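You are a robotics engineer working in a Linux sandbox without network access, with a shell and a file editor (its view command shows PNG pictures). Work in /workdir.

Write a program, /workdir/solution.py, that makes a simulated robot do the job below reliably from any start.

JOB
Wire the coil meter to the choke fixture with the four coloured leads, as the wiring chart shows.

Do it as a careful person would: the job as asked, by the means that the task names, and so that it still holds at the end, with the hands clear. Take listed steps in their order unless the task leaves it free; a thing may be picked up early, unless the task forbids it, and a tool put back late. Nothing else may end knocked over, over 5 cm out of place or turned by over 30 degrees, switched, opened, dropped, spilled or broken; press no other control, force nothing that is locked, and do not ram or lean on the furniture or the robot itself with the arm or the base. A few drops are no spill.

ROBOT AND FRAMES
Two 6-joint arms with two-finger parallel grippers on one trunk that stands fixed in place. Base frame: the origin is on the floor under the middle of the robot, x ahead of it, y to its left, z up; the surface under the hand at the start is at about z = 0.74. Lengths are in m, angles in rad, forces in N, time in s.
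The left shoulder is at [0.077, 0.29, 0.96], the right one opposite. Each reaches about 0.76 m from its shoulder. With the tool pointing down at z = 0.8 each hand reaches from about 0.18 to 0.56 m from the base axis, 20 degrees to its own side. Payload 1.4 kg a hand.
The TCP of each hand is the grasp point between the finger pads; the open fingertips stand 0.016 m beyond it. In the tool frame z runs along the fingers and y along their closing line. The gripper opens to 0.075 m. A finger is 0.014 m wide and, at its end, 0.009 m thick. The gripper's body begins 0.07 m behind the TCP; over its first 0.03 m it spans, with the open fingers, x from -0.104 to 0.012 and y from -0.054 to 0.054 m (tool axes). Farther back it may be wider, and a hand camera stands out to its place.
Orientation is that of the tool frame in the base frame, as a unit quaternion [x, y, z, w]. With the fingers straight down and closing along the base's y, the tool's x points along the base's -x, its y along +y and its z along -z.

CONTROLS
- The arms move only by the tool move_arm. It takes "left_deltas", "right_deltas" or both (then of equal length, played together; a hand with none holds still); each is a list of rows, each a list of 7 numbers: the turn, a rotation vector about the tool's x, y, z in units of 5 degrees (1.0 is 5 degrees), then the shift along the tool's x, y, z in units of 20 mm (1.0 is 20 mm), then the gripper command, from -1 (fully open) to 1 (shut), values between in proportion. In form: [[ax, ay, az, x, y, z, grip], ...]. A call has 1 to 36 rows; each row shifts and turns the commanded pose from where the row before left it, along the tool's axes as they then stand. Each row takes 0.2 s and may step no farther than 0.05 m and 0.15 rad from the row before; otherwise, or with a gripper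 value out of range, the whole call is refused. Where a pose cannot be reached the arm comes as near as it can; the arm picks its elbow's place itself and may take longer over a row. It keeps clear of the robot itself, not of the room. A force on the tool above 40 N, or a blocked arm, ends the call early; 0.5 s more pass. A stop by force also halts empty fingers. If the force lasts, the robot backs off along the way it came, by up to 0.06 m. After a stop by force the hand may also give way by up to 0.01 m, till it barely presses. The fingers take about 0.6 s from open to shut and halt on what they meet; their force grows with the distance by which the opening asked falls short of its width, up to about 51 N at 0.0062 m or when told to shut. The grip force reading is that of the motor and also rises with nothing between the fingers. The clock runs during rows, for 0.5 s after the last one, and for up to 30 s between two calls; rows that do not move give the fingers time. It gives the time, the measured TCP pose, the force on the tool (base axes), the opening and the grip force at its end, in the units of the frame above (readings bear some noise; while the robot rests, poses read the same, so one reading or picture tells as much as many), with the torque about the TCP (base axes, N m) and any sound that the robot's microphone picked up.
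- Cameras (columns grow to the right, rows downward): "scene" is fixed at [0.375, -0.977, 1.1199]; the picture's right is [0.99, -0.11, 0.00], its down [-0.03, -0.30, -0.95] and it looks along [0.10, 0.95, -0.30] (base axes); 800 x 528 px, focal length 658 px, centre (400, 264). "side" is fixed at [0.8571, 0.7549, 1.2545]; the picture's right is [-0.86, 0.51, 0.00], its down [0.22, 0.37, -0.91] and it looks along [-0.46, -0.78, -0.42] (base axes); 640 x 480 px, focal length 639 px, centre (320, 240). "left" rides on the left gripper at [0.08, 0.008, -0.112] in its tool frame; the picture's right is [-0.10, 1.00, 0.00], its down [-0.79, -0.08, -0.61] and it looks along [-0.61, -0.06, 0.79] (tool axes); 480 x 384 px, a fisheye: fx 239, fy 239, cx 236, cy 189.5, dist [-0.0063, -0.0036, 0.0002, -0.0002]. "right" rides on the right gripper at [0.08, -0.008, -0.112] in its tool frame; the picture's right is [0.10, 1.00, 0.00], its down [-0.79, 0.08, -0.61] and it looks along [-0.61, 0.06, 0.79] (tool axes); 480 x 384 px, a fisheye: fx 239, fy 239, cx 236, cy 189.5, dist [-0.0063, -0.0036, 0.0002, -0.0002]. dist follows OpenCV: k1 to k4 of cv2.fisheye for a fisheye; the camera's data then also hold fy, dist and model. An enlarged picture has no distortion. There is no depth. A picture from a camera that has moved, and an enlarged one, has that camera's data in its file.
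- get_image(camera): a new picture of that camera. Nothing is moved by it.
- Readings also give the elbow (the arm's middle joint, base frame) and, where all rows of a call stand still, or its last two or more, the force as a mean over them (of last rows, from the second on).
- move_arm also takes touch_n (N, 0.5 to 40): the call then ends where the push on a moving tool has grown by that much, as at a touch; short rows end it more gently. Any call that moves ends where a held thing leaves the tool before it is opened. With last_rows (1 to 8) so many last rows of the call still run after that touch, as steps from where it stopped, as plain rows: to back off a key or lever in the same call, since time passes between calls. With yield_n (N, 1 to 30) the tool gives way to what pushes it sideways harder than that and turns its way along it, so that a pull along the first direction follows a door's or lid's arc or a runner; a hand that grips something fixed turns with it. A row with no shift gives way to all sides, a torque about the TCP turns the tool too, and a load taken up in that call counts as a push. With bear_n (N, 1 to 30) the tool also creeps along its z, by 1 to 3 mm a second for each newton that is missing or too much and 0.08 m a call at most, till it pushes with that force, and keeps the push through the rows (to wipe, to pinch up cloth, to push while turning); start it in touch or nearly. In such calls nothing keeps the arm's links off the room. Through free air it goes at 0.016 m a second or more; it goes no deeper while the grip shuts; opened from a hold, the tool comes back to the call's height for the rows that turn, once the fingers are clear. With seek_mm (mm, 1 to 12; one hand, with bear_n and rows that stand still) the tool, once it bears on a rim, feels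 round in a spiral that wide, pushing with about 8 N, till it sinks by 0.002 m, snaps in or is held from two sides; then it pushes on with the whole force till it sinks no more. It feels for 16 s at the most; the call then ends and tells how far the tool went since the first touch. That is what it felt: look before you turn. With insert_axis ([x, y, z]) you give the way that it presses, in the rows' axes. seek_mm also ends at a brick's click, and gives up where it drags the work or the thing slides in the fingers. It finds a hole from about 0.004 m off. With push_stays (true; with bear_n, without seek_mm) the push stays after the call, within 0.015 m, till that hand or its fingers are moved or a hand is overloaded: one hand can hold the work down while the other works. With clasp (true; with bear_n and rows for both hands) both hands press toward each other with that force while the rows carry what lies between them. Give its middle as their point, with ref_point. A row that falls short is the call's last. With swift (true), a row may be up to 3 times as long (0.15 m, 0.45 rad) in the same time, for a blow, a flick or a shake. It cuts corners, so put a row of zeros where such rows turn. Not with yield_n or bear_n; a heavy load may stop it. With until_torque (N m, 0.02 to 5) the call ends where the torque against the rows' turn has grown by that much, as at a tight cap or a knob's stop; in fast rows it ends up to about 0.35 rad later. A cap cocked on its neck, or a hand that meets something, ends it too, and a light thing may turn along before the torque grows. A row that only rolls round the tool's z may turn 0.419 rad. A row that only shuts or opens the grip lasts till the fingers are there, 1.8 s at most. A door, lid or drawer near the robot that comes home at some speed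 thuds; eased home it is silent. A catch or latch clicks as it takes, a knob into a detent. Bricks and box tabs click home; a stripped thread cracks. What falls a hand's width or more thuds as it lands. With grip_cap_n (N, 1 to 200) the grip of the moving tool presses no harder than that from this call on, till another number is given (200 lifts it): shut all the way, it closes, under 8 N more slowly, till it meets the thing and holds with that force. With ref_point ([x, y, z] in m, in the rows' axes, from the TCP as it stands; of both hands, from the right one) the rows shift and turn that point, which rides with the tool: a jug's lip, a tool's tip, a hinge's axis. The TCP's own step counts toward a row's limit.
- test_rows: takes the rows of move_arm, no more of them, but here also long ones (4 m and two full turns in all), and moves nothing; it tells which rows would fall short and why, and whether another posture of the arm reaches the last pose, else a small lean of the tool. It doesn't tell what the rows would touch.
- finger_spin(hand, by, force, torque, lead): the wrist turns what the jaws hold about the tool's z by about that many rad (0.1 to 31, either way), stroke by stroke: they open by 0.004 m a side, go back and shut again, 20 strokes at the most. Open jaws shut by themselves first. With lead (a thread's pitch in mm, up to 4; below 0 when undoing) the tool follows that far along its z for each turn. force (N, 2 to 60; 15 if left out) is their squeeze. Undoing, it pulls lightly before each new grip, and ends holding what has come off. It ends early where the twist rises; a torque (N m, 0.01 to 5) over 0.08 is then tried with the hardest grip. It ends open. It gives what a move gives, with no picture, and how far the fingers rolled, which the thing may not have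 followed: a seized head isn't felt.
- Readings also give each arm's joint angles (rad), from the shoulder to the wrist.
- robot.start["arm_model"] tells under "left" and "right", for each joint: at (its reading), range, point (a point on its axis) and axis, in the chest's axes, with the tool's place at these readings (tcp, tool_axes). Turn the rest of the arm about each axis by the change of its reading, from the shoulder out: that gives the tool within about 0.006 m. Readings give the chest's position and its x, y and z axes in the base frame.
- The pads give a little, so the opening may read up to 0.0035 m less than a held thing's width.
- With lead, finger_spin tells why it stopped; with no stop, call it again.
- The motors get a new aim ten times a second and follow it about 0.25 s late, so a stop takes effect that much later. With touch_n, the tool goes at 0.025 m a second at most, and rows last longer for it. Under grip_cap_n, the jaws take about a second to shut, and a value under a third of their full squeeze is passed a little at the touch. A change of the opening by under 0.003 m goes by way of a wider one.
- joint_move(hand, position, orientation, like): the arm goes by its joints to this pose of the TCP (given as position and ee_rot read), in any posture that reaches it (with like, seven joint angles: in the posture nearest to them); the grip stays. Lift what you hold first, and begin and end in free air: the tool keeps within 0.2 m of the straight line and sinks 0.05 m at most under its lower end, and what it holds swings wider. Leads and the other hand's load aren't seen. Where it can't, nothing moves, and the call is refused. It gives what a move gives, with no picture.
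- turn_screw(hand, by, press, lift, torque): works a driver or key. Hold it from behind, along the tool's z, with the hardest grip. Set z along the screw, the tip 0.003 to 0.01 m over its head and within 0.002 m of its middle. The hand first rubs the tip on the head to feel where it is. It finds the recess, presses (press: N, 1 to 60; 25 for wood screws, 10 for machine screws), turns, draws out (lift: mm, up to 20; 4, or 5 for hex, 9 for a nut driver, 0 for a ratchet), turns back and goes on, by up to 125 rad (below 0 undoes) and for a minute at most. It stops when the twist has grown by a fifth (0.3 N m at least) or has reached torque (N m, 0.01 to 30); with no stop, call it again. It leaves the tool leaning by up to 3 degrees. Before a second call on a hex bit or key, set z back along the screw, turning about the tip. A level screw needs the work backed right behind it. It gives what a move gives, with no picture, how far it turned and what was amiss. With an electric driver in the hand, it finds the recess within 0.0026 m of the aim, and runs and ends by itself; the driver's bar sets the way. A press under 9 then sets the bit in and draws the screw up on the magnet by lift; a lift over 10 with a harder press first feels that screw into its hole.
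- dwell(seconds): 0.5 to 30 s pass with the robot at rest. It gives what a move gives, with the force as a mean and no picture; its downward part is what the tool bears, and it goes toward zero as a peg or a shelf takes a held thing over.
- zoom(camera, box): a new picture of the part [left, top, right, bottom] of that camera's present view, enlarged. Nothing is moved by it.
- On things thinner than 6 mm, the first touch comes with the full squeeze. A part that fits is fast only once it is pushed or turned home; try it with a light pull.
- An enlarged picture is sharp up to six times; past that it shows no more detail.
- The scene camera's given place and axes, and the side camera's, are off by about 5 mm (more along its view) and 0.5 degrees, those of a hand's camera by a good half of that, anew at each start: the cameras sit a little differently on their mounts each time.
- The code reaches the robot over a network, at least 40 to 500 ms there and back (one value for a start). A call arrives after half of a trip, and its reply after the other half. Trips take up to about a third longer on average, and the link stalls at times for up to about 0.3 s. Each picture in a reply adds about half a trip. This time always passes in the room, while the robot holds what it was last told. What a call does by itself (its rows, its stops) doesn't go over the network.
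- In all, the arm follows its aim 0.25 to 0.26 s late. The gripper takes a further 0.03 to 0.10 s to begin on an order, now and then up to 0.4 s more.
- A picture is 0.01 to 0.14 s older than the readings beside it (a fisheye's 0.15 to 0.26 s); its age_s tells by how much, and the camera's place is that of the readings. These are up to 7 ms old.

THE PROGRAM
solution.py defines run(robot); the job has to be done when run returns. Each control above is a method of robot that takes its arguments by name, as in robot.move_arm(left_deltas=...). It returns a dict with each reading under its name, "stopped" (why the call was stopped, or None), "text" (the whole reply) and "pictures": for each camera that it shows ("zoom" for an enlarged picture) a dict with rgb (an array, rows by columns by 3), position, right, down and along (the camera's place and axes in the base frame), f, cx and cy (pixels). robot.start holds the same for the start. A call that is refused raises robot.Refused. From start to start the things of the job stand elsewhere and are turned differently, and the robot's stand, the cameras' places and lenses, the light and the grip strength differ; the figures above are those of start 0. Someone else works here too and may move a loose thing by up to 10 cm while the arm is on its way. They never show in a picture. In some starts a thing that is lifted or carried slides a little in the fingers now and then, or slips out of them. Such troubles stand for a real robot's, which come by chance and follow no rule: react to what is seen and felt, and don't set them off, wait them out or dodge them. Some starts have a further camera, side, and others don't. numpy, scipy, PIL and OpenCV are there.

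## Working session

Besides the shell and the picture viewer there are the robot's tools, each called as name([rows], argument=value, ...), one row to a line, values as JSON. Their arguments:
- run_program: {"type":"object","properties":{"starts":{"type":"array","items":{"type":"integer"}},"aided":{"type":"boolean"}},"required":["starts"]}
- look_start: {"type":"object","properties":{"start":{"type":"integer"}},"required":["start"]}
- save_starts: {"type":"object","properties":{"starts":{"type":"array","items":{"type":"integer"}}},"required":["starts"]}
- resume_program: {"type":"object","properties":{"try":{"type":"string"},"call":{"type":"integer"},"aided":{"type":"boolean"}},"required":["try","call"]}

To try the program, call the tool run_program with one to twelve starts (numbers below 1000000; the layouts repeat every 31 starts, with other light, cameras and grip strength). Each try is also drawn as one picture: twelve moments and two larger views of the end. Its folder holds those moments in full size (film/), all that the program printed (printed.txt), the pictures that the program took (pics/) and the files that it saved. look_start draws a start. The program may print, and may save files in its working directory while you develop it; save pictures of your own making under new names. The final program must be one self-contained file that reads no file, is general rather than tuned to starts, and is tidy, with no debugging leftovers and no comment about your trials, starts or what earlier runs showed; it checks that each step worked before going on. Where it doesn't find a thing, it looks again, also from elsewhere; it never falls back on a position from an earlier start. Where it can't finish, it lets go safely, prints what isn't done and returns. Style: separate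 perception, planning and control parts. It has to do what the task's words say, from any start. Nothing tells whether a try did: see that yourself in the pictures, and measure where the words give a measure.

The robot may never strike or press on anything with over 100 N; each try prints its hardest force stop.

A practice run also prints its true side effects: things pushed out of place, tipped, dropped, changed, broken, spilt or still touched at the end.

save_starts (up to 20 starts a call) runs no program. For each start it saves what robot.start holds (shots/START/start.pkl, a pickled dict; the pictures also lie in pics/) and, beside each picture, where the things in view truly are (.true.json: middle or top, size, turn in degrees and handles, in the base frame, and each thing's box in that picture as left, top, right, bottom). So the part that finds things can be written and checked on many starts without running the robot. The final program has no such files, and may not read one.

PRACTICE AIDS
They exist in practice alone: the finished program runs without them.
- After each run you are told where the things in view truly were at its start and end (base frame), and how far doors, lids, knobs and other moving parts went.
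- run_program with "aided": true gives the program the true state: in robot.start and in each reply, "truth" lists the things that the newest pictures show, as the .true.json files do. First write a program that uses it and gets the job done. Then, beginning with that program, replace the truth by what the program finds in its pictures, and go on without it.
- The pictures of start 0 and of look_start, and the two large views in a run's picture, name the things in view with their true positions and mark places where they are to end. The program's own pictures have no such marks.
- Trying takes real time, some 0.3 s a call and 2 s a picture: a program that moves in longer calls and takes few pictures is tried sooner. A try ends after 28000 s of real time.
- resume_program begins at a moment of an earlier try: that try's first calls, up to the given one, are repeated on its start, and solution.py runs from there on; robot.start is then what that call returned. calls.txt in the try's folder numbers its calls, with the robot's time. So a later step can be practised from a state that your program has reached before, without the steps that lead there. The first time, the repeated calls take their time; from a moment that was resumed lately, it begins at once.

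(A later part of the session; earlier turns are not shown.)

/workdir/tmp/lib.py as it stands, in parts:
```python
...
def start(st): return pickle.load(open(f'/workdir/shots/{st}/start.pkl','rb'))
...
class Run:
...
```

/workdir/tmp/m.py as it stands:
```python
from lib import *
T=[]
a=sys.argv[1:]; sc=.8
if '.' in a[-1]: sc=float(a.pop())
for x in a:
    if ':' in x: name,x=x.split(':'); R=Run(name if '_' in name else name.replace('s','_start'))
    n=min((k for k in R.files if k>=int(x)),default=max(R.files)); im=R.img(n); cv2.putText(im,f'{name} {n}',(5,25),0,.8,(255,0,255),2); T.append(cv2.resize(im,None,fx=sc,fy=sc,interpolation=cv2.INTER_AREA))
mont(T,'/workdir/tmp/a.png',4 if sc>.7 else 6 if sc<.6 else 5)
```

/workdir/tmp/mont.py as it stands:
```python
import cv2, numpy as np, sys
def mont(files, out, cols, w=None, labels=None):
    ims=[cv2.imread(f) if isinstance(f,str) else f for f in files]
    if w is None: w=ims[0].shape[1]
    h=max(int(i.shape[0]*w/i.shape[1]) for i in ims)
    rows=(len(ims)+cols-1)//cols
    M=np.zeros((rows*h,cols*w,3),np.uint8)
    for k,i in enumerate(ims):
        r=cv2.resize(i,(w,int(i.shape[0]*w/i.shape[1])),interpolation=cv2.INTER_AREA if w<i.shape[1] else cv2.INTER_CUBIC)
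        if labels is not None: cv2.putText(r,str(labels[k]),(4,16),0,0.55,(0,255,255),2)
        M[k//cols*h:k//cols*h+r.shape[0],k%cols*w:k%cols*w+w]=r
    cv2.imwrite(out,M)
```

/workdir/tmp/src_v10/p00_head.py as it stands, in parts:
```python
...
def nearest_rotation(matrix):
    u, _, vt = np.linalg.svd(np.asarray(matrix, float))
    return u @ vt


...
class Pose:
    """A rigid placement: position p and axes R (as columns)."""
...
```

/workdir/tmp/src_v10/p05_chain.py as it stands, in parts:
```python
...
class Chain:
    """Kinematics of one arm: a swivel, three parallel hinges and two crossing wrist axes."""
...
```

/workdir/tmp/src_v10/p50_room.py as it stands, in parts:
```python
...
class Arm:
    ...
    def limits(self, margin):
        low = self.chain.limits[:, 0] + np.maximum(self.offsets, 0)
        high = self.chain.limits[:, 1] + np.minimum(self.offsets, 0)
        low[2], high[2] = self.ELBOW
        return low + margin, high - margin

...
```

```bash
cd /workdir; n=$(grep -n "stops so far" runs/034_start94/log.txt | head -1 | cut -d: -f1); sed -n "$((n-14)),\$p" runs/034_start94/log.txt | grep -E " (play|PICK|DONE|SNAG|watcher|home) " | sed 's/\.000//g' | cut -c1-330 | head -90
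```

```text
#340 626s play left 1 [0.374 -0.195 0.804] strain 1.484 F (0.200 -2.3 0.600) w 0.011 
#341 634s play left 35 [0.374 -0.196 0.803] strain 5.1 F (-3.3 2.2 2.0) w 0.011 
#342 636s play left 1 [0.371 -0.196 0.802] strain 5.4 F (-1.800 1.700 0.200) w 0.026 
#343 636s home blue fixture 6.0 [2.3 -0.4 0.6] (([0.438 0.033 0.800] -63.0 1) ([0.394 -0.195 0.792] -120.0 9))
#344 638s play left 1 [0.372 -0.196 0.804] strain 6.1 F (0.200 -1.100 1.700) w 0.011 
#345 646s play left 42 [0.372 -0.194 0.800] strain 2.7 F (-4.9 3.8 6.8) w 0.011 
#346 648s play left 42 [0.373 -0.195 0.801] strain 4.1 F (-5.1 3.9 2.6) w 0.011 
#347 650s play left 1 [0.374 -0.196 0.801] strain 3.6 F (-1.300 -1 1.200) w 0.026 
#348 650s home blue fixture 6.5 [2.1 -0.2 2.9] (([0.438 0.033 0.800] -63.0 1) ([0.394 -0.195 0.791] -122.0 8))
#349 652s play left 1 [0.374 -0.196 0.801] strain 3.7 F (-1.700 0.300 1.200) w 0.011 
#350 657s play left 50 [0.372 -0.196 0.798] strain 3.8 F (-2.9 5.4 2.1) w 0.011 (stops so far: 1 stopped in row 23 (left hand): the arm was blocked; the commanded pose is now the measured one)
#351 658s play left 1 [0.368 -0.195 0.792] strain 8.7 F (-2.9 2.7 1.800) w 0.026 (stops so far: 1)
#352 658s home blue fixture 4.6 [10.3 -0.6 7.4] (([0.438 0.033 0.800] -63.0 1) ([0.392 -0.194 0.790] -122.0 5))
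#353 661s play left 3 [0.366 -0.194 0.794] strain 12.0 F (-3.7 5.5 1.500) w 0.026 (stops so far: 1)
#354 661s home blue fixture 4.6 [10.5 0.1 5.0] (([0.438 0.033 0.800] -63.0 1) ([0.392 -0.194 0.790] -122.0 4))
#355 664s play left 4 [0.369 -0.194 0.797] strain 8.4 F (-0.700 -2.1 1.200) w 0.026 (stops so far: 1)
#356 664s home blue fixture 4.5 [8.6 -0.2 4.5] (([0.438 0.033 0.800] -63.0 1) ([0.392 -0.194 0.790] -122.0 4))
#357 666s play left 3 [0.370 -0.195 0.800] strain 5.8 F (-0.500 -0.300 0.200) w 0.026 (stops so far: 1)
#358 666s home blue fixture 4.5 [6.0 -0.4 2.0] (([0.438 0.033 0.800] -63.0 1) ([0.392 -0.194 0.790] -123.0 4))
#359 669s play left 5 [0.346 -0.181 0.819] strain 8.4 F (0.800 -1.800 -0.600) w 0.026 (stops so far: 1)
#359 669s DONE blue fixture 4.5 (([0.438 0.033 0.800] -63.0 1) ([0.392 -0.194 0.790] -123.0 4))
#360 675s play left 27 [0.223 0.503 0.984] strain 7.8 F (0.900 0 0.800) w 0.026 (stops so far: 1)
#361 678s play right 11 [0.325 -0.490 0.856] strain 35.6 F (-1.300 1.300 -0.100) w 0.075 (stops so far: 1)
#362 680s play right 4 [0.296 -0.496 0.844] strain 3.1 F (0.900 0.600 0.100) w 0.075 (stops so far: 1)
#364 680s PICK green right [0.288 -0.441 0.744] 176.8 -32   None (([0.305 -0.439 0.746] -92.0 90) ([0.303 -0.482 0.746] -92.0 90))
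#365 685s play right 10 [0.310 -0.446 0.810] strain 20.7 F (-3.2 0.300 0.600) w 0.030 (stops so far: 1)
#366 686s play right 3 [0.298 -0.440 0.795] strain 3.2 F (-0.300 -0.200 -0.700) w 0.030 (stops so far: 1)
#368 688s play right 4 [0.293 -0.441 0.771] strain 2.2 F (-0.300 0.300 0.900) w 0.030 (stops so far: 1)
#370 691s play right 5 [0.292 -0.442 0.758] strain 5.2 F (-2.2 0.700 3.8) w 0.030 (stops so far: 1)
#372 693s play right 2 [0.292 -0.442 0.760] strain 1.198 F (-0.600 0.200 -0.600) w 0.011 (stops so far: 1)
#373 695s play right 5 [0.295 -0.448 0.813] strain 6.6 F (0.400 0.100 0.200) w 0.011 (stops so far: 1)
#374 696s play right 5 [0.298 -0.456 0.880] strain 13.6 F (-0.100 -0.200 -1) w 0.011 (stops so far: 1)
#375 698s play right 6 [0.320 -0.424 0.902] strain 18.2 F (2.1 -0.400 0.300) w 0.011 (stops so far: 1)
#376 700s play right 6 [0.344 -0.370 0.905] strain 21.1 F (1.100 0.400 0.600) w 0.011 (stops so far: 1)
#377 702s play right 6 [0.359 -0.311 0.913] strain 23.7 F (-0.200 -0.200 0.600) w 0.011 (stops so far: 1)
#378 704s play right 6 [0.363 -0.258 0.909] strain 24.8 F (0.900 0.300 0) w 0.011 (stops so far: 1)
#378 704s SNAG 24.8 [0.363 -0.258 0.909]
#379 707s play right 7 [0.360 -0.293 0.916] strain 24.1 F (-1.200 -0.800 -0.800) w 0.011 (stops so far: 1)
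#380 709s play right 7 [0.345 -0.370 0.907] strain 20.3 F (-1 0.700 -1.300) w 0.011 (stops so far: 1)
#381 711s play right 7 [0.312 -0.438 0.901] strain 16.4 F (-3.0 1.100 -0.300) w 0.011 (stops so far: 1)
#382 713s play right 6 [0.295 -0.453 0.845] strain 10.8 F (0.400 -0.200 0.900) w 0.011 (stops so far: 1)
#383 715s play right 6 [0.291 -0.441 0.762] strain 2.3 F (-1.200 -0.500 0.800) w 0.011 (stops so far: 1)
#384 717s play right 2 [0.291 -0.440 0.762] strain 2.3 F (-1 0 0.600) w 0.027 (stops so far: 1)
#385 718s play right 4 [0.288 -0.440 0.790] strain 3.6 F (0.800 -0.400 0.400) w 0.027 (stops so far: 1)
#386 721s play right 10 [0.276 -0.438 0.825] strain 18.0 F (1 -1 -0.600) w 0.027 (stops so far: 1)
#387 723s play right 5 [0.287 -0.442 0.841] strain 3.0 F (0.600 -0.400 0.100) w 0.027 (stops so far: 1)
#389 723s PICK green right [0.280 -0.487 0.744] -152.7 24   ([0.332 -0.519 0.746] 180.0) (([0.297 -0.445 0.748] -82.0 81) ([0.299 -0.488 0.747] -62.0 90))
#390 728s play right 12 [0.279 -0.484 0.786] strain 11.3 F (-1.900 1.100 0.600) w 0.030 (stops so far: 1)
#392 730s play right 4 [0.278 -0.488 0.771] strain 2.6 F (0.600 -0.100 0) w 0.030 (stops so far: 1)
#394 732s play right 5 [0.277 -0.488 0.755] strain 3.7 F (-2.1 1.400 6.4) w 0.030 (stops so far: 1)
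#396 734s play right 2 [0.278 -0.487 0.756] strain 1.502 F (-1.500 0.700 0.800) w 0.011 (stops so far: 1)
#397 740s play left 22 [0.379 -0.074 0.867] strain 8.0 F (-0.500 0.300 -0.400) w 0.026 (stops so far: 1)
#399 743s play left 6 [0.381 -0.082 0.821] strain 20.6 F (-0.200 1 4.7) w 0 (stops so far: 1)
#400 745s play left 6 [0.383 -0.084 0.817] strain 33.2 F (-2.2 2.7 10.3) w 0 (stops so far: 1)
#401 748s play left 8 [0.382 -0.082 0.817] strain 49.6 F (-0.700 0.200 9.9) w 0 (stops so far: 1)
#402 749s play right 5 [0.295 -0.457 0.792] strain 4.3 F (-0.200 -0.300 -1.100) w 0.011 (stops so far: 1)
#403 751s play right 5 [0.319 -0.422 0.835] strain 12.0 F (-0.500 0.200 -1.100) w 0.011 (stops so far: 1)
#404 753s play right 5 [0.345 -0.383 0.858] strain 19.2 F (-0.100 -0.300 -0.200) w 0.011 (stops so far: 1)
#405 755s play right 5 [0.372 -0.342 0.883] strain 26.8 F (0.200 -0.800 -0.300) w 0.011 (stops so far: 1)
#406 757s play right 5 [0.391 -0.313 0.917] strain 34.4 F (-0.400 0.700 -1.500) w 0.011 (stops so far: 1)
#407 759s play right 6 [0.383 -0.317 0.977] strain 40.0 F (-0.100 0.700 -1.700) w 0.011 (stops so far: 1)
#408 761s play right 6 [0.373 -0.322 1.040] strain 47.7 F (-1 0 -1.100) w 0.011 (stops so far: 1)
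#409 763s play right 6 [0.366 -0.325 1.093] strain 52.6 F (0 -0.500 0.600) w 0.011 (stops so far: 1)
#410 765s play right 6 [0.358 -0.330 1.150] strain 60.2 F (0.500 -1 -1) w 0.011 (stops so far: 1)
#411 767s play right 6 [0.350 -0.334 1.208] strain 67.8 F (-0.700 -0.800 -2.2) w 0.011 (stops so far: 1)
#412 768s play right 4 [0.344 -0.336 1.247] strain 71.0 F (-0.900 0.600 -2.1) w 0.011 (stops so far: 1)
#413 770s play right 5 [0.3 -0.3 1.3] strain 76.8 F (-0.200 1 0) w 0.011 (stops so far: 1)
#414 772s play right 5 [0.3 -0.4 1.3] strain 82.0 F (0 0.500 0.100) w 0.011 (stops so far: 1)
#415 774s play right 5 [0.3 -0.4 1.3] strain 80.0 F (0.300 2.0 0.400) w 0.011 (stops so far: 1)
#416 776s play right 5 [0.2 -0.4 1.3] strain 77.4 F (1.800 0.700 0.600) w 0.011 (stops so far: 1)
#417 778s play right 5 [0.2 -0.5 1.3] strain 71.1 F (-0.400 0.300 0.700) w 0.011 (stops so far: 1)
#418 779s play right 5 [0.197 -0.482 1.285] strain 71.4 F (-1.300 -0.800 -2.0) w 0.011 (stops so far: 1)
#419 781s play right 4 [0.222 -0.485 1.248] strain 69.3 F (0.300 -0.700 0.500) w 0.011 (stops so far: 1)
#420 783s play right 5 [0.253 -0.487 1.201] strain 63.8 F (-0.400 -0.600 -0.700) w 0.011 (stops so far: 1)
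#421 785s play right 5 [0.285 -0.491 1.154] strain 58.8 F (0 -0.300 -0.200) w 0.011 (stops so far: 1)
#422 786s play right 5 [0.319 -0.494 1.106] strain 51.7 F (-0.300 1.400 0.200) w 0.011 (stops so far: 1)
#423 788s play right 5 [0.353 -0.497 1.057] strain 45.4 F (-0.500 1 -0.200) w 0.011 (stops so far: 1)
#424 790s play right 4 [0.381 -0.502 1.017] strain 41.4 F (-0.400 0.600 -1.400) w 0.011 (stops so far: 1)
#425 792s play right 5 [0.394 -0.509 0.955] strain 33.5 F (-0.200 -0.100 0.600) w 0.011 (stops so far: 1)
#426 794s play right 5 [0.400 -0.516 0.900] strain 27.1 F (0.600 0.100 0.700) w 0.011 (stops so far: 1)
#427 796s play right 5 [0.406 -0.523 0.845] strain 20.6 F (0 0 0.500) w 0.011 (stops so far: 1)
#428 797s play right 5 [0.383 -0.525 0.795] strain 12.2 F (1.100 -1.100 0.500) w 0.011 (stops so far: 1)
#429 799s play right 5 [0.325 -0.521 0.766] strain 2.2 F (-0.300 -0.500 -0.900) w 0.011 (stops so far: 1)
#430 801s play left 7 [0.381 -0.079 0.852] strain 5.6 F (-0.200 0.100 -0.200) w 0 (stops so far: 1)
#431 804s play right 11 [0.318 -0.526 0.894] strain 23.8 F (-0.600 1.200 -0.300) w 0.011 (stops so far: 1)
#433 807s play right 5 [0.327 -0.523 0.955] strain 31.1 F (1 0 -0.800) w 0.011 (stops so far: 1)
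#433 807s SNAG 31.1 [0.327 -0.523 0.955]
#434 809s play right 6 [0.301 -0.532 0.906] strain 21.3 F (0.300 -0.700 0) w 0.011 (stops so far: 1)
#435 811s play right 6 [0.303 -0.528 0.847] strain 12.1 F (1.300 -1 -0.200) w 0.011 (stops so far: 1)
#436 813s play right 6 [0.327 -0.520 0.768] strain 2.5 F (-0.200 0.100 0.400) w 0.011 (stops so far: 1)
```

```bash
cd /workdir; W=230 tmp/lg.sh 034_start94 282 346 " (play|PICK|DONE|SNAG|watcher|home|stand|REGRIP) "; cat src/p05_chain.py; sed -n 345,362p runs/034_start94/calls.txt | cut -c1-200
```

```text
#282 528s PICK blue left [0.518 0.284 0.746] 126.4 12  regrip ([0.467 0.291 0.746] 150.0) [0.438 0.033 0.800] -64.0 2) ([0.515 0.290 0.747] -142.0 90))
#283 533s play left 13 [0.517 0.286 0.797] strain 1.228 F (0.500 -0.300 0.400) w 0.030 
#285 535s play left 4 [0.516 0.285 0.773] strain 0.700 F (0.600 0 1.100) w 0.030 
#287 538s play left 5 [0.515 0.286 0.756] strain 1.791 F (-0.200 0.500 1.100) w 0.030 
#288 539s play left 2 [0.515 0.285 0.756] strain 5.5 F (-3.1 -0.100 1.600) w 0.030 
#290 541s play left 2 [0.516 0.286 0.756] strain 2.6 F (1.300 0.800 0.400) w 0.011 
#291 543s play left 5 [0.513 0.285 0.807] strain 6.8 F (-0.200 0.100 -0.600) w 0.011 
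#292 545s play left 8 [0.515 0.263 0.843] strain 3.4 F (0.500 -0.800 -1.800) w 0.011 
#293 547s play left 5 [0.504 0.266 0.788] strain 6.1 F (2.0 -0.900 -1.100) w 0.011 
#294 549s play left 5 [0.463 0.293 0.762] strain 3.7 F (1 -0.800 0.500) w 0.011 
#295 550s play left 4 [0.465 0.293 0.758] strain 2.6 F (-0.300 0 0.100) w 0.011 
#296 552s play left 2 [0.466 0.292 0.756] strain 5.0 F (-1.200 -0.600 2.2) w 0.011 
#297 553s play left 1 [0.466 0.292 0.756] strain 5.2 F (0.100 1.100 1.800) w 0.012 
#298 556s play left 13 [0.468 0.289 0.757] strain 9.5 F (-1.700 0.600 1.600) w 0.013 
#299 558s play left 1 [0.468 0.289 0.757] strain 9.4 F (-0.300 0.200 2.7) w 0.011 
#300 559s play left 2 [0.468 0.289 0.758] strain 1.235 F (2.4 0.200 -0.300) w 0.011 
#300 559s REGRIP 11.4 [-0.001 -0.002 0.003]
#301 561s play left 5 [0.465 0.289 0.824] strain 4.2 F (-0.200 0.400 -0.800) w 0.011 
#302 563s play left 5 [0.467 0.288 0.895] strain 2.2 F (-1 -0.500 -1) w 0.011 
#303 565s play left 5 [0.477 0.239 0.907] strain 2.3 F (-2.4 0.300 -0.500) w 0.011 
#304 567s play left 6 [0.476 0.155 0.907] strain 2.1 F (-2.2 1.700 -0.500) w 0.011 
#305 568s play left 5 [0.465 0.085 0.905] strain 2.2 F (-1.500 1.200 -0.200) w 0.011 
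#306 570s play left 4 [0.450 0.032 0.906] strain 3.8 F (1 -1 0) w 0.011 
#307 572s play left 5 [0.415 -0.036 0.905] strain 2.5 F (-0.700 0.900 -0.900) w 0.011 
#308 574s play left 5 [0.373 -0.099 0.906] strain 3.3 F (-2.4 4.1 -0.700) w 0.011 
#309 576s play left 6 [0.361 -0.150 0.881] strain 4.3 F (2.6 -5.1 1) w 0.011 
#310 578s play left 7 [0.393 -0.202 0.841] strain 6.2 F (0.700 0.400 0.800) w 0.011 
#310 578s watcher [0.238 -0.452 1]
#311 582s play right 15 [0.232 -0.451 0.997] strain 6.2 F (0.900 1 0.500) w 0.075 
#313 582s stand blue fixture tip [3.4 6.3 34.8] lean [-33.6 0.4] held [1.5 0.3 -3.3] 35.8 [0.438 0.033 0.800] -63.0 1) ([0.410 -0.197 0.830] -126.0 36))
#314 586s play left 6 [0.385 -0.206 0.816] strain 1.487 F (0.800 -1.100 0.800) w 0.011 
#316 586s stand blue fixture tip [-0.1 0.7 11.7] lean [-33.4 -0.2] held [1.4 0.3 -3.4] 35.7 [0.438 0.033 0.800] -63.0 1) ([0.404 -0.200 0.807] -127.0 36))
#317 590s play left 7 [0.384 -0.206 0.804] strain 2.9 F (-0.200 2.4 1) w 0.011 
#319 590s stand blue fixture tip [-1.4 0.4 1.0] lean [-33.5 0.1] held [1.5 0.3 -3.4] 35.3 [0.438 0.033 0.800] -63.0 1) ([0.403 -0.200 0.796] -126.0 36))
#320 595s play left 8 [0.387 -0.207 0.807] strain 1.627 F (0.500 0.600 0) w 0.011 
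#322 595s stand blue fixture tip [1.4 0.2 3.9] lean [-33.2 -0.3] held [1.5 0.3 -3.5] 35.6 [0.438 0.033 0.800] -63.0 2) ([0.406 -0.201 0.799] -126.0 36))
#323 599s play left 8 [0.386 -0.206 0.801] strain 24.7 F (-0.200 1.800 3.0) w 0.011 
#324 601s play left 1 [0.385 -0.206 0.801] strain 24.6 F (-0.400 1 2.4) w 0.012 
#325 603s play left 7 [0.365 -0.197 0.799] strain 42.6 F (2.7 -3.8 1.400) w 0.013 
#326 605s play left 1 [0.365 -0.197 0.798] strain 42.0 F (3.6 -1.200 1.300) w 0.011 
#327 606s play left 4 [0.366 -0.197 0.800] strain 3.2 F (0 0.600 -0.800) w 0.011 
#329 606s stand blue fixture tip [0.0 0.8 -4.7] lean [2.8 -0.2] held [-1.7 0.7 -7.2] -3.1 [0.438 0.033 0.800] -63.0 1) ([0.389 -0.193 0.796] -126.0 3))
#330 613s play left 20 [0.367 -0.196 0.796] strain 1.410 F (0.100 0 1.300) w 0.011 
#332 613s stand blue fixture tip [0.1 0.5 -8.3] lean [2.9 -0.5] held [-1.8 0.7 -7.0] -2.7 [0.438 0.033 0.800] -63.0 1) ([0.389 -0.193 0.792] -126.0 3))
#333 616s play left 1 [0.367 -0.196 0.796] strain 1.568 F (-0.800 0.300 0.600) w 0.026 
#333 616s home blue fixture 4.0 [9.9 -0.3 4.4] [0.438 0.033 0.800] -63.0 1) ([0.389 -0.193 0.792] -126.0 3))
#334 619s play left 10 [0.365 -0.200 0.805] strain 7.2 F (-3.2 4.0 0.400) w 0.026 
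#335 619s home blue fixture 8.6 [5.7 -8.1 -4.8] [0.438 0.033 0.800] -63.0 1) ([0.394 -0.195 0.792] -116.0 9))
#336 622s play left 3 [0.370 -0.199 0.802] strain 6.1 F (0 -1.800 0.500) w 0.026 
#337 622s home blue fixture 5.8 [4.4 -5.6 1.1] [0.438 0.033 0.800] -63.0 1) ([0.394 -0.195 0.792] -117.0 10))
#338 624s play left 2 [0.373 -0.195 0.804] strain 1.862 F (-0.400 -0.600 -0.400) w 0.026 
#339 624s home blue fixture 5.9 [1.9 0.4 0.1] [0.438 0.033 0.800] -63.0 1) ([0.394 -0.195 0.792] -117.0 10))
#340 626s play left 1 [0.374 -0.195 0.804] strain 1.484 F (0.200 -2.3 0.600) w 0.011 
#341 634s play left 35 [0.374 -0.196 0.803] strain 5.1 F (-3.3 2.2 2.0) w 0.011 
#342 636s play left 1 [0.371 -0.196 0.802] strain 5.4 F (-1.800 1.700 0.200) w 0.026 
#343 636s home blue fixture 6.0 [2.3 -0.4 0.6] [0.438 0.033 0.800] -63.0 1) ([0.394 -0.195 0.792] -120.0 9))
#344 638s play left 1 [0.372 -0.196 0.804] strain 6.1 F (0.200 -1.100 1.700) w 0.011 
#345 646s play left 42 [0.372 -0.194 0.800] strain 2.7 F (-4.9 3.8 6.8) w 0.011 
#346 648s play left 42 [0.373 -0.195 0.801] strain 4.1 F (-5.1 3.9 2.6) w 0.011 


# ======================================================================
# Geometry: the arm's joints
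# ======================================================================

class Chain:
    """Kinematics of one arm: a swivel, three parallel hinges and two crossing wrist axes."""

    SQUARE = np.array([0, 0, np.pi / 2, 0, np.pi / 2, 0])

    def __init__(self, model, chest):
        used = [i for i, (low, high) in enumerate(model["range"]) if high > low]
        self.limits = np.array(model["range"], float)[used]
        self.zero = np.array(model["at"], float)[used]
        self.points = chest.apply(np.array(model["point"], float)[used])
        self.axes = unit(np.array(model["axis"], float)[used]) @ chest.R.T
        self.tool = chest @ Pose(model["tcp"], nearest_rotation(np.array(model["tool_axes"]).T))
        self.tool, self.points, self.axes = self.links(self.SQUARE)
        self.zero = self.SQUARE
        self.points[:, 1] = self.points[0, 1]
        self.axes = np.round(self.axes)
        self.crossing = np.array([self.points[4, 0], self.points[0, 1], self.points[5, 2]])

    def links(self, q):
        """The tool's pose, and a point on each joint's axis with that axis."""
        moved, points, axes = Pose(np.zeros(3)), [], []
        for point, axis, angle in zip(self.points, self.axes, q - self.zero):
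            points.append(moved.apply(point))
            axes.append(moved.R @ axis)
            moved = moved.turned(rotation(axes[-1] * angle), points[-1])
        return moved @ self.tool, np.array(points), np.array(axes)

    def pose(self, q):
        return self.links(q)[0]

    def jacobian(self, q, point):
        """How a point on the tool shifts, and how the tool turns, with each joint."""
        _, points, axes = self.links(q)
        return np.vstack([np.cross(axes, point - points).T, axes.T])

    def angles(self, pose):
        """Joint angles for a pose, elbow up; out of reach the elbow comes out straight."""
        def planar(v):
            return complex(v[2], v[0])

        swivel, shoulder, elbow, wrist = self.points[:4]
        turn = pose.R @ self.tool.R.T
        crossing = pose.p + turn @ (self.crossing - self.tool.p)
        q1 = heading(crossing - swivel) * self.axes[0, 2]
        undo = rotation(-q1 * self.axes[0])
        hinge, sideways, roll = self.axes[3:]
        pointing, across = undo @ turn @ roll, (undo @ turn).T @ hinge
        q5 = np.arcsin(np.clip(pointing @ np.cross(sideways, roll), -1, 1))
        q6 = np.arctan2(np.cross(across, hinge) @ roll, across @ hinge)
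        pitch = np.angle(planar(pointing) / planar(roll))
        reach = (planar(undo @ (crossing - swivel) + swivel - shoulder)
                 - np.exp(1j * pitch) * planar(self.crossing - wrist))
        upper, fore = planar(elbow - shoulder), planar(wrist - elbow)
        cosine = (abs(reach) ** 2 - abs(upper) ** 2 - abs(fore) ** 2) / (2 * abs(upper * fore))
        q3 = np.arccos(np.clip(cosine, -1, 1)) - np.angle(fore / upper)
        q2 = np.angle(reach / (upper + np.exp(1j * q3) * fore))
        return self.zero + [q1, q2, q3, wrap(pitch - q2 - q3), q5, q6]
345 646.0 s move_arm
346 648.2 s move_arm
347 649.5 s move_arm
348 649.8 s zoom
349 651.8 s move_arm
350 657.2 s move_arm
351 658.4 s move_arm
352 658.7 s zoom
353 660.9 s move_arm
354 661.2 s zoom
355 663.5 s move_arm
356 663.8 s zoom
357 666.0 s move_arm
358 666.3 s zoom
359 669.0 s move_arm
360 675.3 s move_arm
361 678.3 s move_arm
362 680.0 s move_arm
```

```bash
cd /workdir/tmp; python - <<'E'
from lib import *
R=Run('034_start94')
for n in R.rec:
    if 300<n<372: r=R.rec[n]; print(n,r['side'],r['reading'],r['state'][:12].reshape(2,6)[int(r['side']=='right')])
d=start(1); chest=Pose(d['chest position'],nearest_rotation(np.array(d['chest axes']).T)); print(Chain(d['arm_model']['left'],chest).limits.T)
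E
python m.py 034s94:330 336 343 348 352 358 362 367 0.8
```

```text
312 right [-1.024 -0.28   2.01   1.239  0.877 -1.337] [-0.014  0.001  0.03   0.014  0.013  0.012]
313 left [ 1.083  0.876  1.413 -0.053  2.082  0.381] [ 0.026  0.003 -0.004  0.003  0.034 -0.011]
315 right [-1.024 -0.28   2.01   1.239  0.877 -1.337] [-0.018  0.002  0.028  0.025  0.011  0.01 ]
316 left [ 1.091  0.912  1.453 -0.139  2.069  0.393] [ 0.026  0.008 -0.008  0.004  0.031 -0.016]
318 right [-1.024 -0.28   2.01   1.239  0.877 -1.337] [-0.018  0.004  0.027  0.028  0.01   0.009]
319 left [ 1.094  0.937  1.45  -0.151  2.073  0.392] [ 0.025  0.011 -0.01   0.005  0.03  -0.018]
321 right [-1.024 -0.28   2.01   1.239  0.877 -1.337] [-0.018  0.004  0.028  0.029  0.009  0.008]
322 left [ 1.093  0.936  1.447 -0.158  2.078  0.393] [ 0.024  0.012 -0.011  0.005  0.03  -0.019]
328 right [-1.024 -0.28   2.01   1.239  0.877 -1.337] [-0.018  0.004  0.03   0.029  0.008  0.008]
329 left [ 1.121  0.894  1.555 -0.206  2.098  0.408] [ 0.024  0.013 -0.012  0.006  0.03  -0.02 ]
331 right [-1.024 -0.28   2.01   1.239  0.877 -1.337] [-0.019  0.003  0.031  0.029  0.007  0.007]
332 left [ 1.123  0.902  1.563 -0.23   2.106  0.408] [ 0.023  0.014 -0.013  0.007  0.031 -0.02 ]
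335 left [1.044 1.141 0.788 0.74  1.824 0.531] [ 0.023  0.014 -0.013  0.007  0.031 -0.02 ]
337 left [1.037 1.137 0.815 0.7   1.83  0.526] [ 0.025  0.012 -0.01   0.006  0.031 -0.02 ]
339 left [1.027 1.132 0.814 0.712 1.828 0.523] [ 0.026  0.012 -0.008  0.005  0.031 -0.019]
343 left [1.023 1.126 0.831 0.697 1.806 0.527] [ 0.027  0.011 -0.008  0.005  0.031 -0.019]
348 left [1.02  1.119 0.856 0.667 1.806 0.526] [ 0.027  0.011 -0.008  0.005  0.031 -0.019]
352 left [1.023 1.126 0.871 0.662 1.792 0.525] [ 0.028  0.011 -0.007  0.006  0.032 -0.019]
354 left [1.03  1.154 0.801 0.732 1.809 0.522] [ 0.027  0.01  -0.007  0.006  0.032 -0.018]
356 left [1.033 1.139 0.827 0.704 1.831 0.529] [ 0.027  0.01  -0.007  0.006  0.032 -0.018]
358 left [1.031 1.131 0.831 0.701 1.831 0.523] [ 0.027  0.01  -0.007  0.006  0.032 -0.018]
363 right [-0.665  0.269  2.032  0.615  1.502 -0.34 ] [-0.016  0.001  0.033  0.03   0.007  0.007]
364 right [-0.665  0.269  2.032  0.615  1.502 -0.34 ] [-0.016  0.001  0.033  0.03   0.007  0.007]
367 right [-0.365  0.893  1.519  1.202  1.741 -0.299] [-0.016  0.001  0.033  0.03   0.007  0.007]
369 right [-0.377  0.938  1.544  1.13   1.739 -0.291] [-0.016  0.001  0.033  0.03   0.007  0.007]
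371 right [-0.385  0.982  1.528  1.115  1.733 -0.29 ] [-0.016  0.001  0.033  0.03   0.007  0.007]
[[-2.583 -1.536  0.035 -1.536  0.035 -2.059]
 [ 3.019  2.059  3.054  1.536  3.107  2.059]]
```

View /workdir/tmp/a.png

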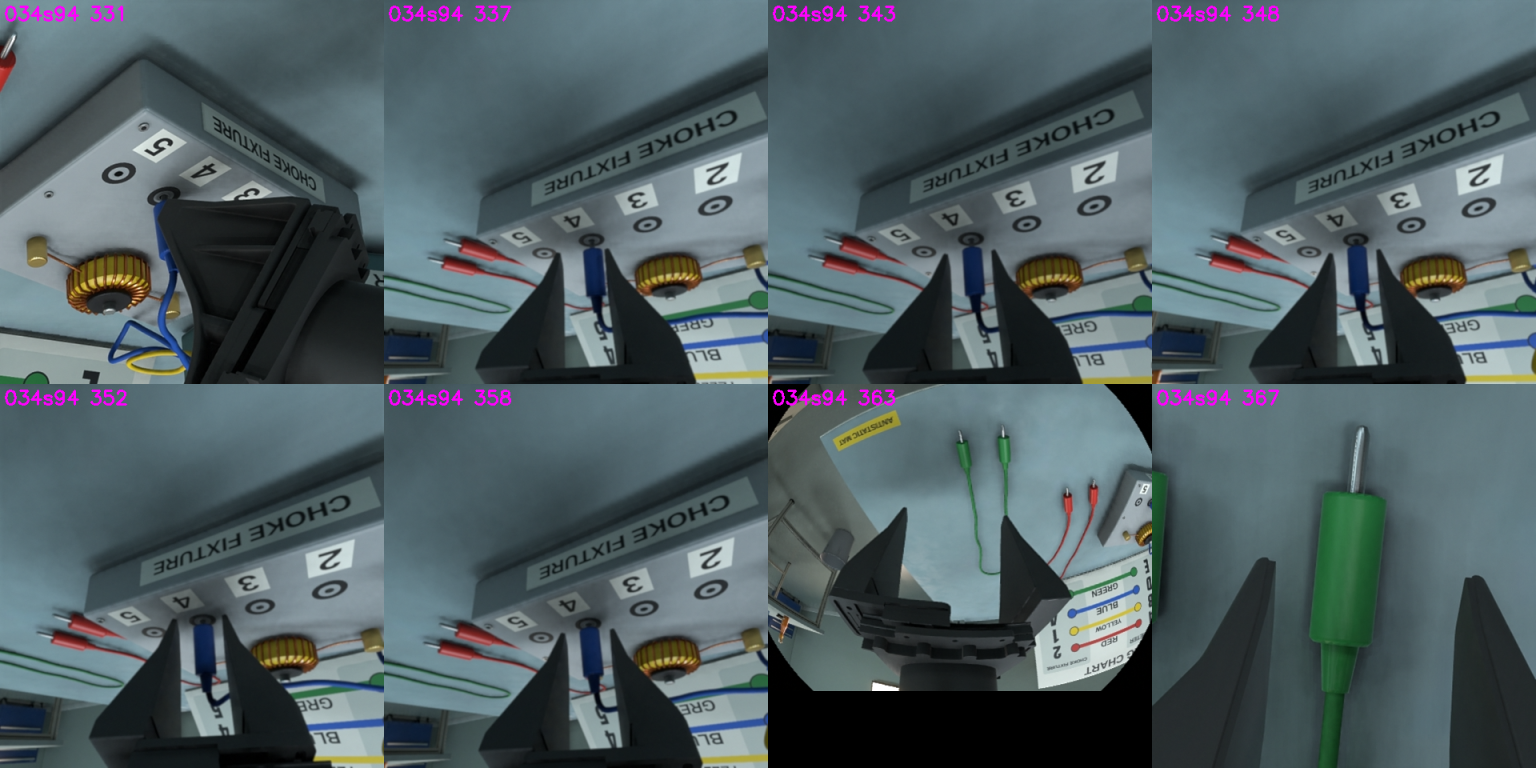

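```bash
cd /workdir; for f in runs/0[23]*/log.txt; do grep -H -E "stopped|out of reach" $f | cut -c1-290; done | sed 's/\.000//g; s#runs/##; s#/log.txt##' | tail -40
```

```text
028_start51:#84 829s play right 20 [0.444 0.012 0.908] strain 24.6 F (-1.400 -0.400 0.200) w 0.075 (right hand out of reach, approached as far as the arm can: row 18 (row 18: the arm would meet the other arm; short by 0.006 m and 0.0 rad))
028_start51:#86 832s play right 5 [0.440 0.005 0.897] strain 17.4 F (-0.700 -1.200 -0.100) w 0.075 (right hand out of reach, approached as far as the arm can: row 4 (row 4: the arm would meet the other arm; short by 0.014 m and 0.0 rad))
028_start51:#87 833s play left 5 [0.417 0.188 0.757] strain 53.6 F (-0.700 0.100 1.800) w 0.011 (left hand out of reach, approached as far as the arm can: row 1 (row 1: the arm would meet the other arm; short by 0.01 m and 0.017 rad))
028_start51:#88 834s play left 6 [0.417 0.188 0.757] strain 0.306 F (-0.500 -0.300 1.500) w 0.011 (left hand out of reach, approached as far as the arm can: row 1 (row 1: the arm would meet the other arm; short by 0.011 m and 0.0 rad))
029_start41:#329 592s play left 1 [0.410 0.026 0.817] strain 5.7 F (-2.1 0.300 1.100) w 0.026 (left hand out of reach, approached as far as the arm can: row 1 (row 1: the arm can't take that pose from this posture; short by 0.0 m and 0.052 rad))
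029_start41:#335 605s play left 1 [0.410 0.026 0.816] strain 7.6 F (-2.7 -0.300 0.600) w 0.027 (left hand out of reach, approached as far as the arm can: row 1 (row 1: the arm can't take that pose from this posture; short by 0.0 m and 0.07 rad))
029_start41:#443 793s play right 15 [0.239 -0.313 0.902] strain 61.1 F (6.9 0.700 6.3) w 0.026 (right hand out of reach, approached as far as the arm can: row 12 (row 12: the arm would meet the robot's body; short by 0.019 m and 0.0 rad))
029_start41:#444 794s play right 5 [0.239 -0.313 0.902] strain 61.2 F (4.9 0.900 5.0) w 0.026 (right hand out of reach, approached as far as the arm can: row 1 (row 1: the arm would meet the robot's body; short by 0.01 m and 0.0 rad))
029_start53:#462 808s play right 1 [0.370 0.034 0.802] strain 6.5 F (-0.800 0.500 1.600) w 0.026 (right hand out of reach, approached as far as the arm can: row 1 (row 1: the arm can't take that pose from this posture; short by 0.0 m and 0.07 rad))
029_start59:#988 1643s play left 2 [0.423 0.263 0.901] strain 0.896 F (-0.900 -0.300 -0.400) w 0 (stopped in row 1 (left hand): the held thing left the tool; the commanded pose is now the measured one)
029_start59:#1159 1914s play left 7 [0.463 0.047 0.903] strain 57.9 F (1.500 -0.300 0) w 0.011 (stops so far: 1, the hardest at 40 N stopped in row 4 (left hand): the force on the tool passed its limit at 40 N (the readings are from after the stop); the commanded pose is n
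031_start76:#725 1125s play left 1 [0.466 0.090 0.821] strain 4.9 F (-0.500 0.500 0.400) w 0.012 (stops so far: 1, the hardest at 40 N stopped in row 1 (left hand): the force on the tool passed its limit at 40 N (the readings are from after the stop); the commanded pose is now
032_start72:#34 58s play right 6 [0.435 -0.212 0.770] strain 127.0 F (-0.600 0.300 0.400) w 0 (stops so far: 1 stopped in row 6 (right hand): the arm was blocked (hand on something outside); the commanded pose is now the measured one)
032_start72:#45 76s play right 6 [0.461 -0.255 0.770] strain 116.7 F (-0.200 -0.300 -0.400) w 0 (stops so far: 2 stopped in row 6 (right hand): the arm was blocked (hand on something outside); the commanded pose is now the measured one)
032_start72:#54 94s play right 6 [0.487 -0.264 0.770] strain 117.9 F (-1.100 0.100 0) w 0 (stops so far: 3 stopped in row 6 (right hand): the arm was blocked (hand on something outside); the commanded pose is now the measured one)
032_start72:#86 159s play left 5 [0.352 0.106 0.773] strain 111.8 F (0 0.300 -0.600) w 0 (stops so far: 4, the hardest at 40 N stopped in row 2 (left hand): the force on the tool passed its limit at 40 N (the readings are from after the stop); the commanded pose is now
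032_start72:#92 170s play left 10 [0.356 0.105 0.774] strain 73.8 F (0.600 -1.200 0.600) w 0 (stops so far: 5, the hardest at 40 N stopped in row 9 (left hand): the force on the tool passed its limit at 40 N (the readings are from after the stop); the commanded pose is now
032_start72:#98 182s play left 10 [0.358 0.103 0.775] strain 73.1 F (-0.200 -0.300 1.700) w 0 (stops so far: 6, the hardest at 40 N stopped in row 10 (left hand): the force on the tool passed its limit at 40 N (the readings are from after the stop); the commanded pose is n
032_start72:#104 194s play left 10 [0.357 0.101 0.774] strain 72.9 F (-0.300 0.100 0.400) w 0 (stops so far: 7, the hardest at 40 N stopped in row 10 (left hand): the force on the tool passed its limit at 40 N (the readings are from after the stop); the commanded pose is n
032_start72:#112 208s play left 5 [0.354 0.107 0.775] strain 110.5 F (-0.700 -0.600 0.400) w 0 (stops so far: 8, the hardest at 40 N stopped in row 2 (left hand): the force on the tool passed its limit at 40 N (the readings are from after the stop); the commanded pose is n
033_start103:#254 414s play right 15 [0.239 -0.316 0.900] strain 59.0 F (3.0 1 3.9) w 0.026 (right hand out of reach, approached as far as the arm can: row 12 (row 12: the arm would meet the robot's body; short by 0.016 m and 0.0 rad))
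033_start103:#255 415s play right 5 [0.239 -0.316 0.900] strain 59.0 F (4.0 0.900 3.7) w 0.026 (right hand out of reach, approached as far as the arm can: row 1 (row 1: the arm would meet the robot's body; short by 0.01 m and 0.0 rad))
033_start79:#388 603s play left 41 [0.494 -0.021 0.819] strain 5.5 F (-0.100 0.400 4.9) w 0.011 (stops so far: 1 stopped in row 22 (left hand): the arm was blocked; the commanded pose is now the measured one)
033_start81:#465 805s play left 43 [0.485 -0.046 0.799] strain 4.0 F (-1.800 2.0 2.9) w 0.011 (heard: snap stops so far: 1 stopped in row 24 (left hand): the arm was blocked; the commanded pose is now the measured one)
033_start82:#409 751s play left 6 [0.351 -0.112 0.903] strain 37.9 F (-1.200 2.4 0.800) w 0 (heard: thud stopped in row 4 (left hand): the held thing left the tool; the commanded pose is now the measured one)
033_start84:#455 737s play left 5 [0.464 -0.097 0.778] strain 144.7 F (0.600 -0.700 0.100) w 0 (stops so far: 1 stopped in row 5 (left hand): the arm was blocked (hand on something outside); the commanded pose is now the measured one)
034_start102:#515 887s play left 51 [0.379 -0.248 0.794] strain 1.733 F (0.700 -1.100 -0.400) w 0.011 (heard: snap stops so far: 1 stopped in row 36 (left hand): the arm was blocked; the commanded pose is now the measured one)
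034_start117:#328 623s play left 5 [0.335 0.306 0.757] strain 3.7 F (1.500 0.500 1.900) w 0.030 (stops so far: 1, the hardest at 40 N stopped in row 5 (left hand): the force on the tool passed its limit at 40 N (the readings are from after the stop); the commanded pose is now 
034_start117:#704 1360s play left 6 [0.448 0.245 0.770] strain 157.3 F (-0.300 -0.600 -0.600) w 0 (stops so far: 2, the hardest at 40 N stopped in row 5 (left hand): the force on the tool passed its limit at 40 N (the readings are from after the stop); the commanded pose i
034_start117:#715 1381s play left 6 [0.448 0.245 0.774] strain 133.5 F (0.400 -0.600 -0.300) w 0 (stops so far: 3, the hardest at 40 N stopped in row 4 (left hand): the force on the tool passed its limit at 40 N (the readings are from after the stop); the commanded pose is
034_start119:#630 1110s play right 6 [0.478 -0.228 0.771] strain 125.4 F (-0.700 0 -0.300) w 0 (stops so far: 1 stopped in row 6 (right hand): the arm was blocked (hand on something outside); the commanded pose is now the measured one)
034_start122:#608 945s play right 6 [0.472 -0.159 0.769] strain 131.5 F (-1.300 0.200 0.100) w 0 (stops so far: 1 stopped in row 6 (right hand): the arm was blocked (hand on something outside); the commanded pose is now the measured one)
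034_start122:#619 964s play right 6 [0.480 -0.163 0.769] strain 132.6 F (0.800 -0.500 0) w 0 (stops so far: 2 stopped in row 6 (right hand): the arm was blocked (hand on something outside); the commanded pose is now the measured one)
034_start94:#142 268s play left 6 [0.476 0.172 1.124] strain 7.2 F (-1.500 0.800 -1.300) w 0 (heard: thud, thud stopped in row 6 (left hand): the held thing left the tool; the commanded pose is now the measured one)
034_start94:#350 657s play left 50 [0.372 -0.196 0.798] strain 3.8 F (-2.9 5.4 2.1) w 0.011 (stops so far: 1 stopped in row 23 (left hand): the arm was blocked; the commanded pose is now the measured one)
034_start94:#1004 1851s play right 11 [0.234 -0.375 0.778] strain 216.3 F (0.300 0.800 -0.500) w 0.026 (right hand out of reach, approached as far as the arm can: row 2 (row 2: the arm would meet the robot's body; short by 0.016 m and 0.0 rad) stops so far: 1)
034_start97:#709 1127s play left 58 [0.437 -0.188 0.796] strain 3.8 F (-2.7 4.8 -0.500) w 0.011 (heard: snap stops so far: 1 stopped in row 29 (left hand): the arm was blocked; the commanded pose is now the measured one)
034_start97:#724 1155s play right 4 [0.405 -0.189 0.773] strain 72.4 F (0.300 0.600 0.200) w 0 (stops so far: 2, the hardest at 40 N stopped in row 4 (right hand): the force on the tool passed its limit at 40 N (the readings are from after the stop); the commanded pose is 
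034_start98:#455 779s play left 48 [0.450 -0.136 0.801] strain 2.6 F (-4.2 6.7 0.800) w 0.011 (heard: snap stops so far: 1 stopped in row 25 (left hand): the arm was blocked; the commanded pose is now the measured one)
034_start98:#479 826s play right 6 [0.437 -0.152 0.783] strain 100.7 F (0.200 -0.100 -0.700) w 0 (stops so far: 2, the hardest at 40 N stopped in row 5 (right hand): the force on the tool passed its limit at 40 N (the readings are from after the stop); the commanded pose i
```

```bash
cd /workdir; awk '/ play right /{ for(i=1;i<=NF;i++) if($i=="strain" && $(i+1)>20 && $(i-1)+0>0.84) print}' runs/033_start103/log.txt | cut -c1-200 | head -20
```

```text
#254 414s play right 15 [0.239 -0.316 0.900] strain 59.0 F (3.0 1.000 3.9) w 0.026 (right hand out of reach, approached as far as the arm can: row 12 (row 12: the arm would meet the robot's body; shor
#255 415s play right 5 [0.239 -0.316 0.900] strain 59.0 F (4.0 0.900 3.7) w 0.026 (right hand out of reach, approached as far as the arm can: row 1 (row 1: the arm would meet the robot's body; short b
```

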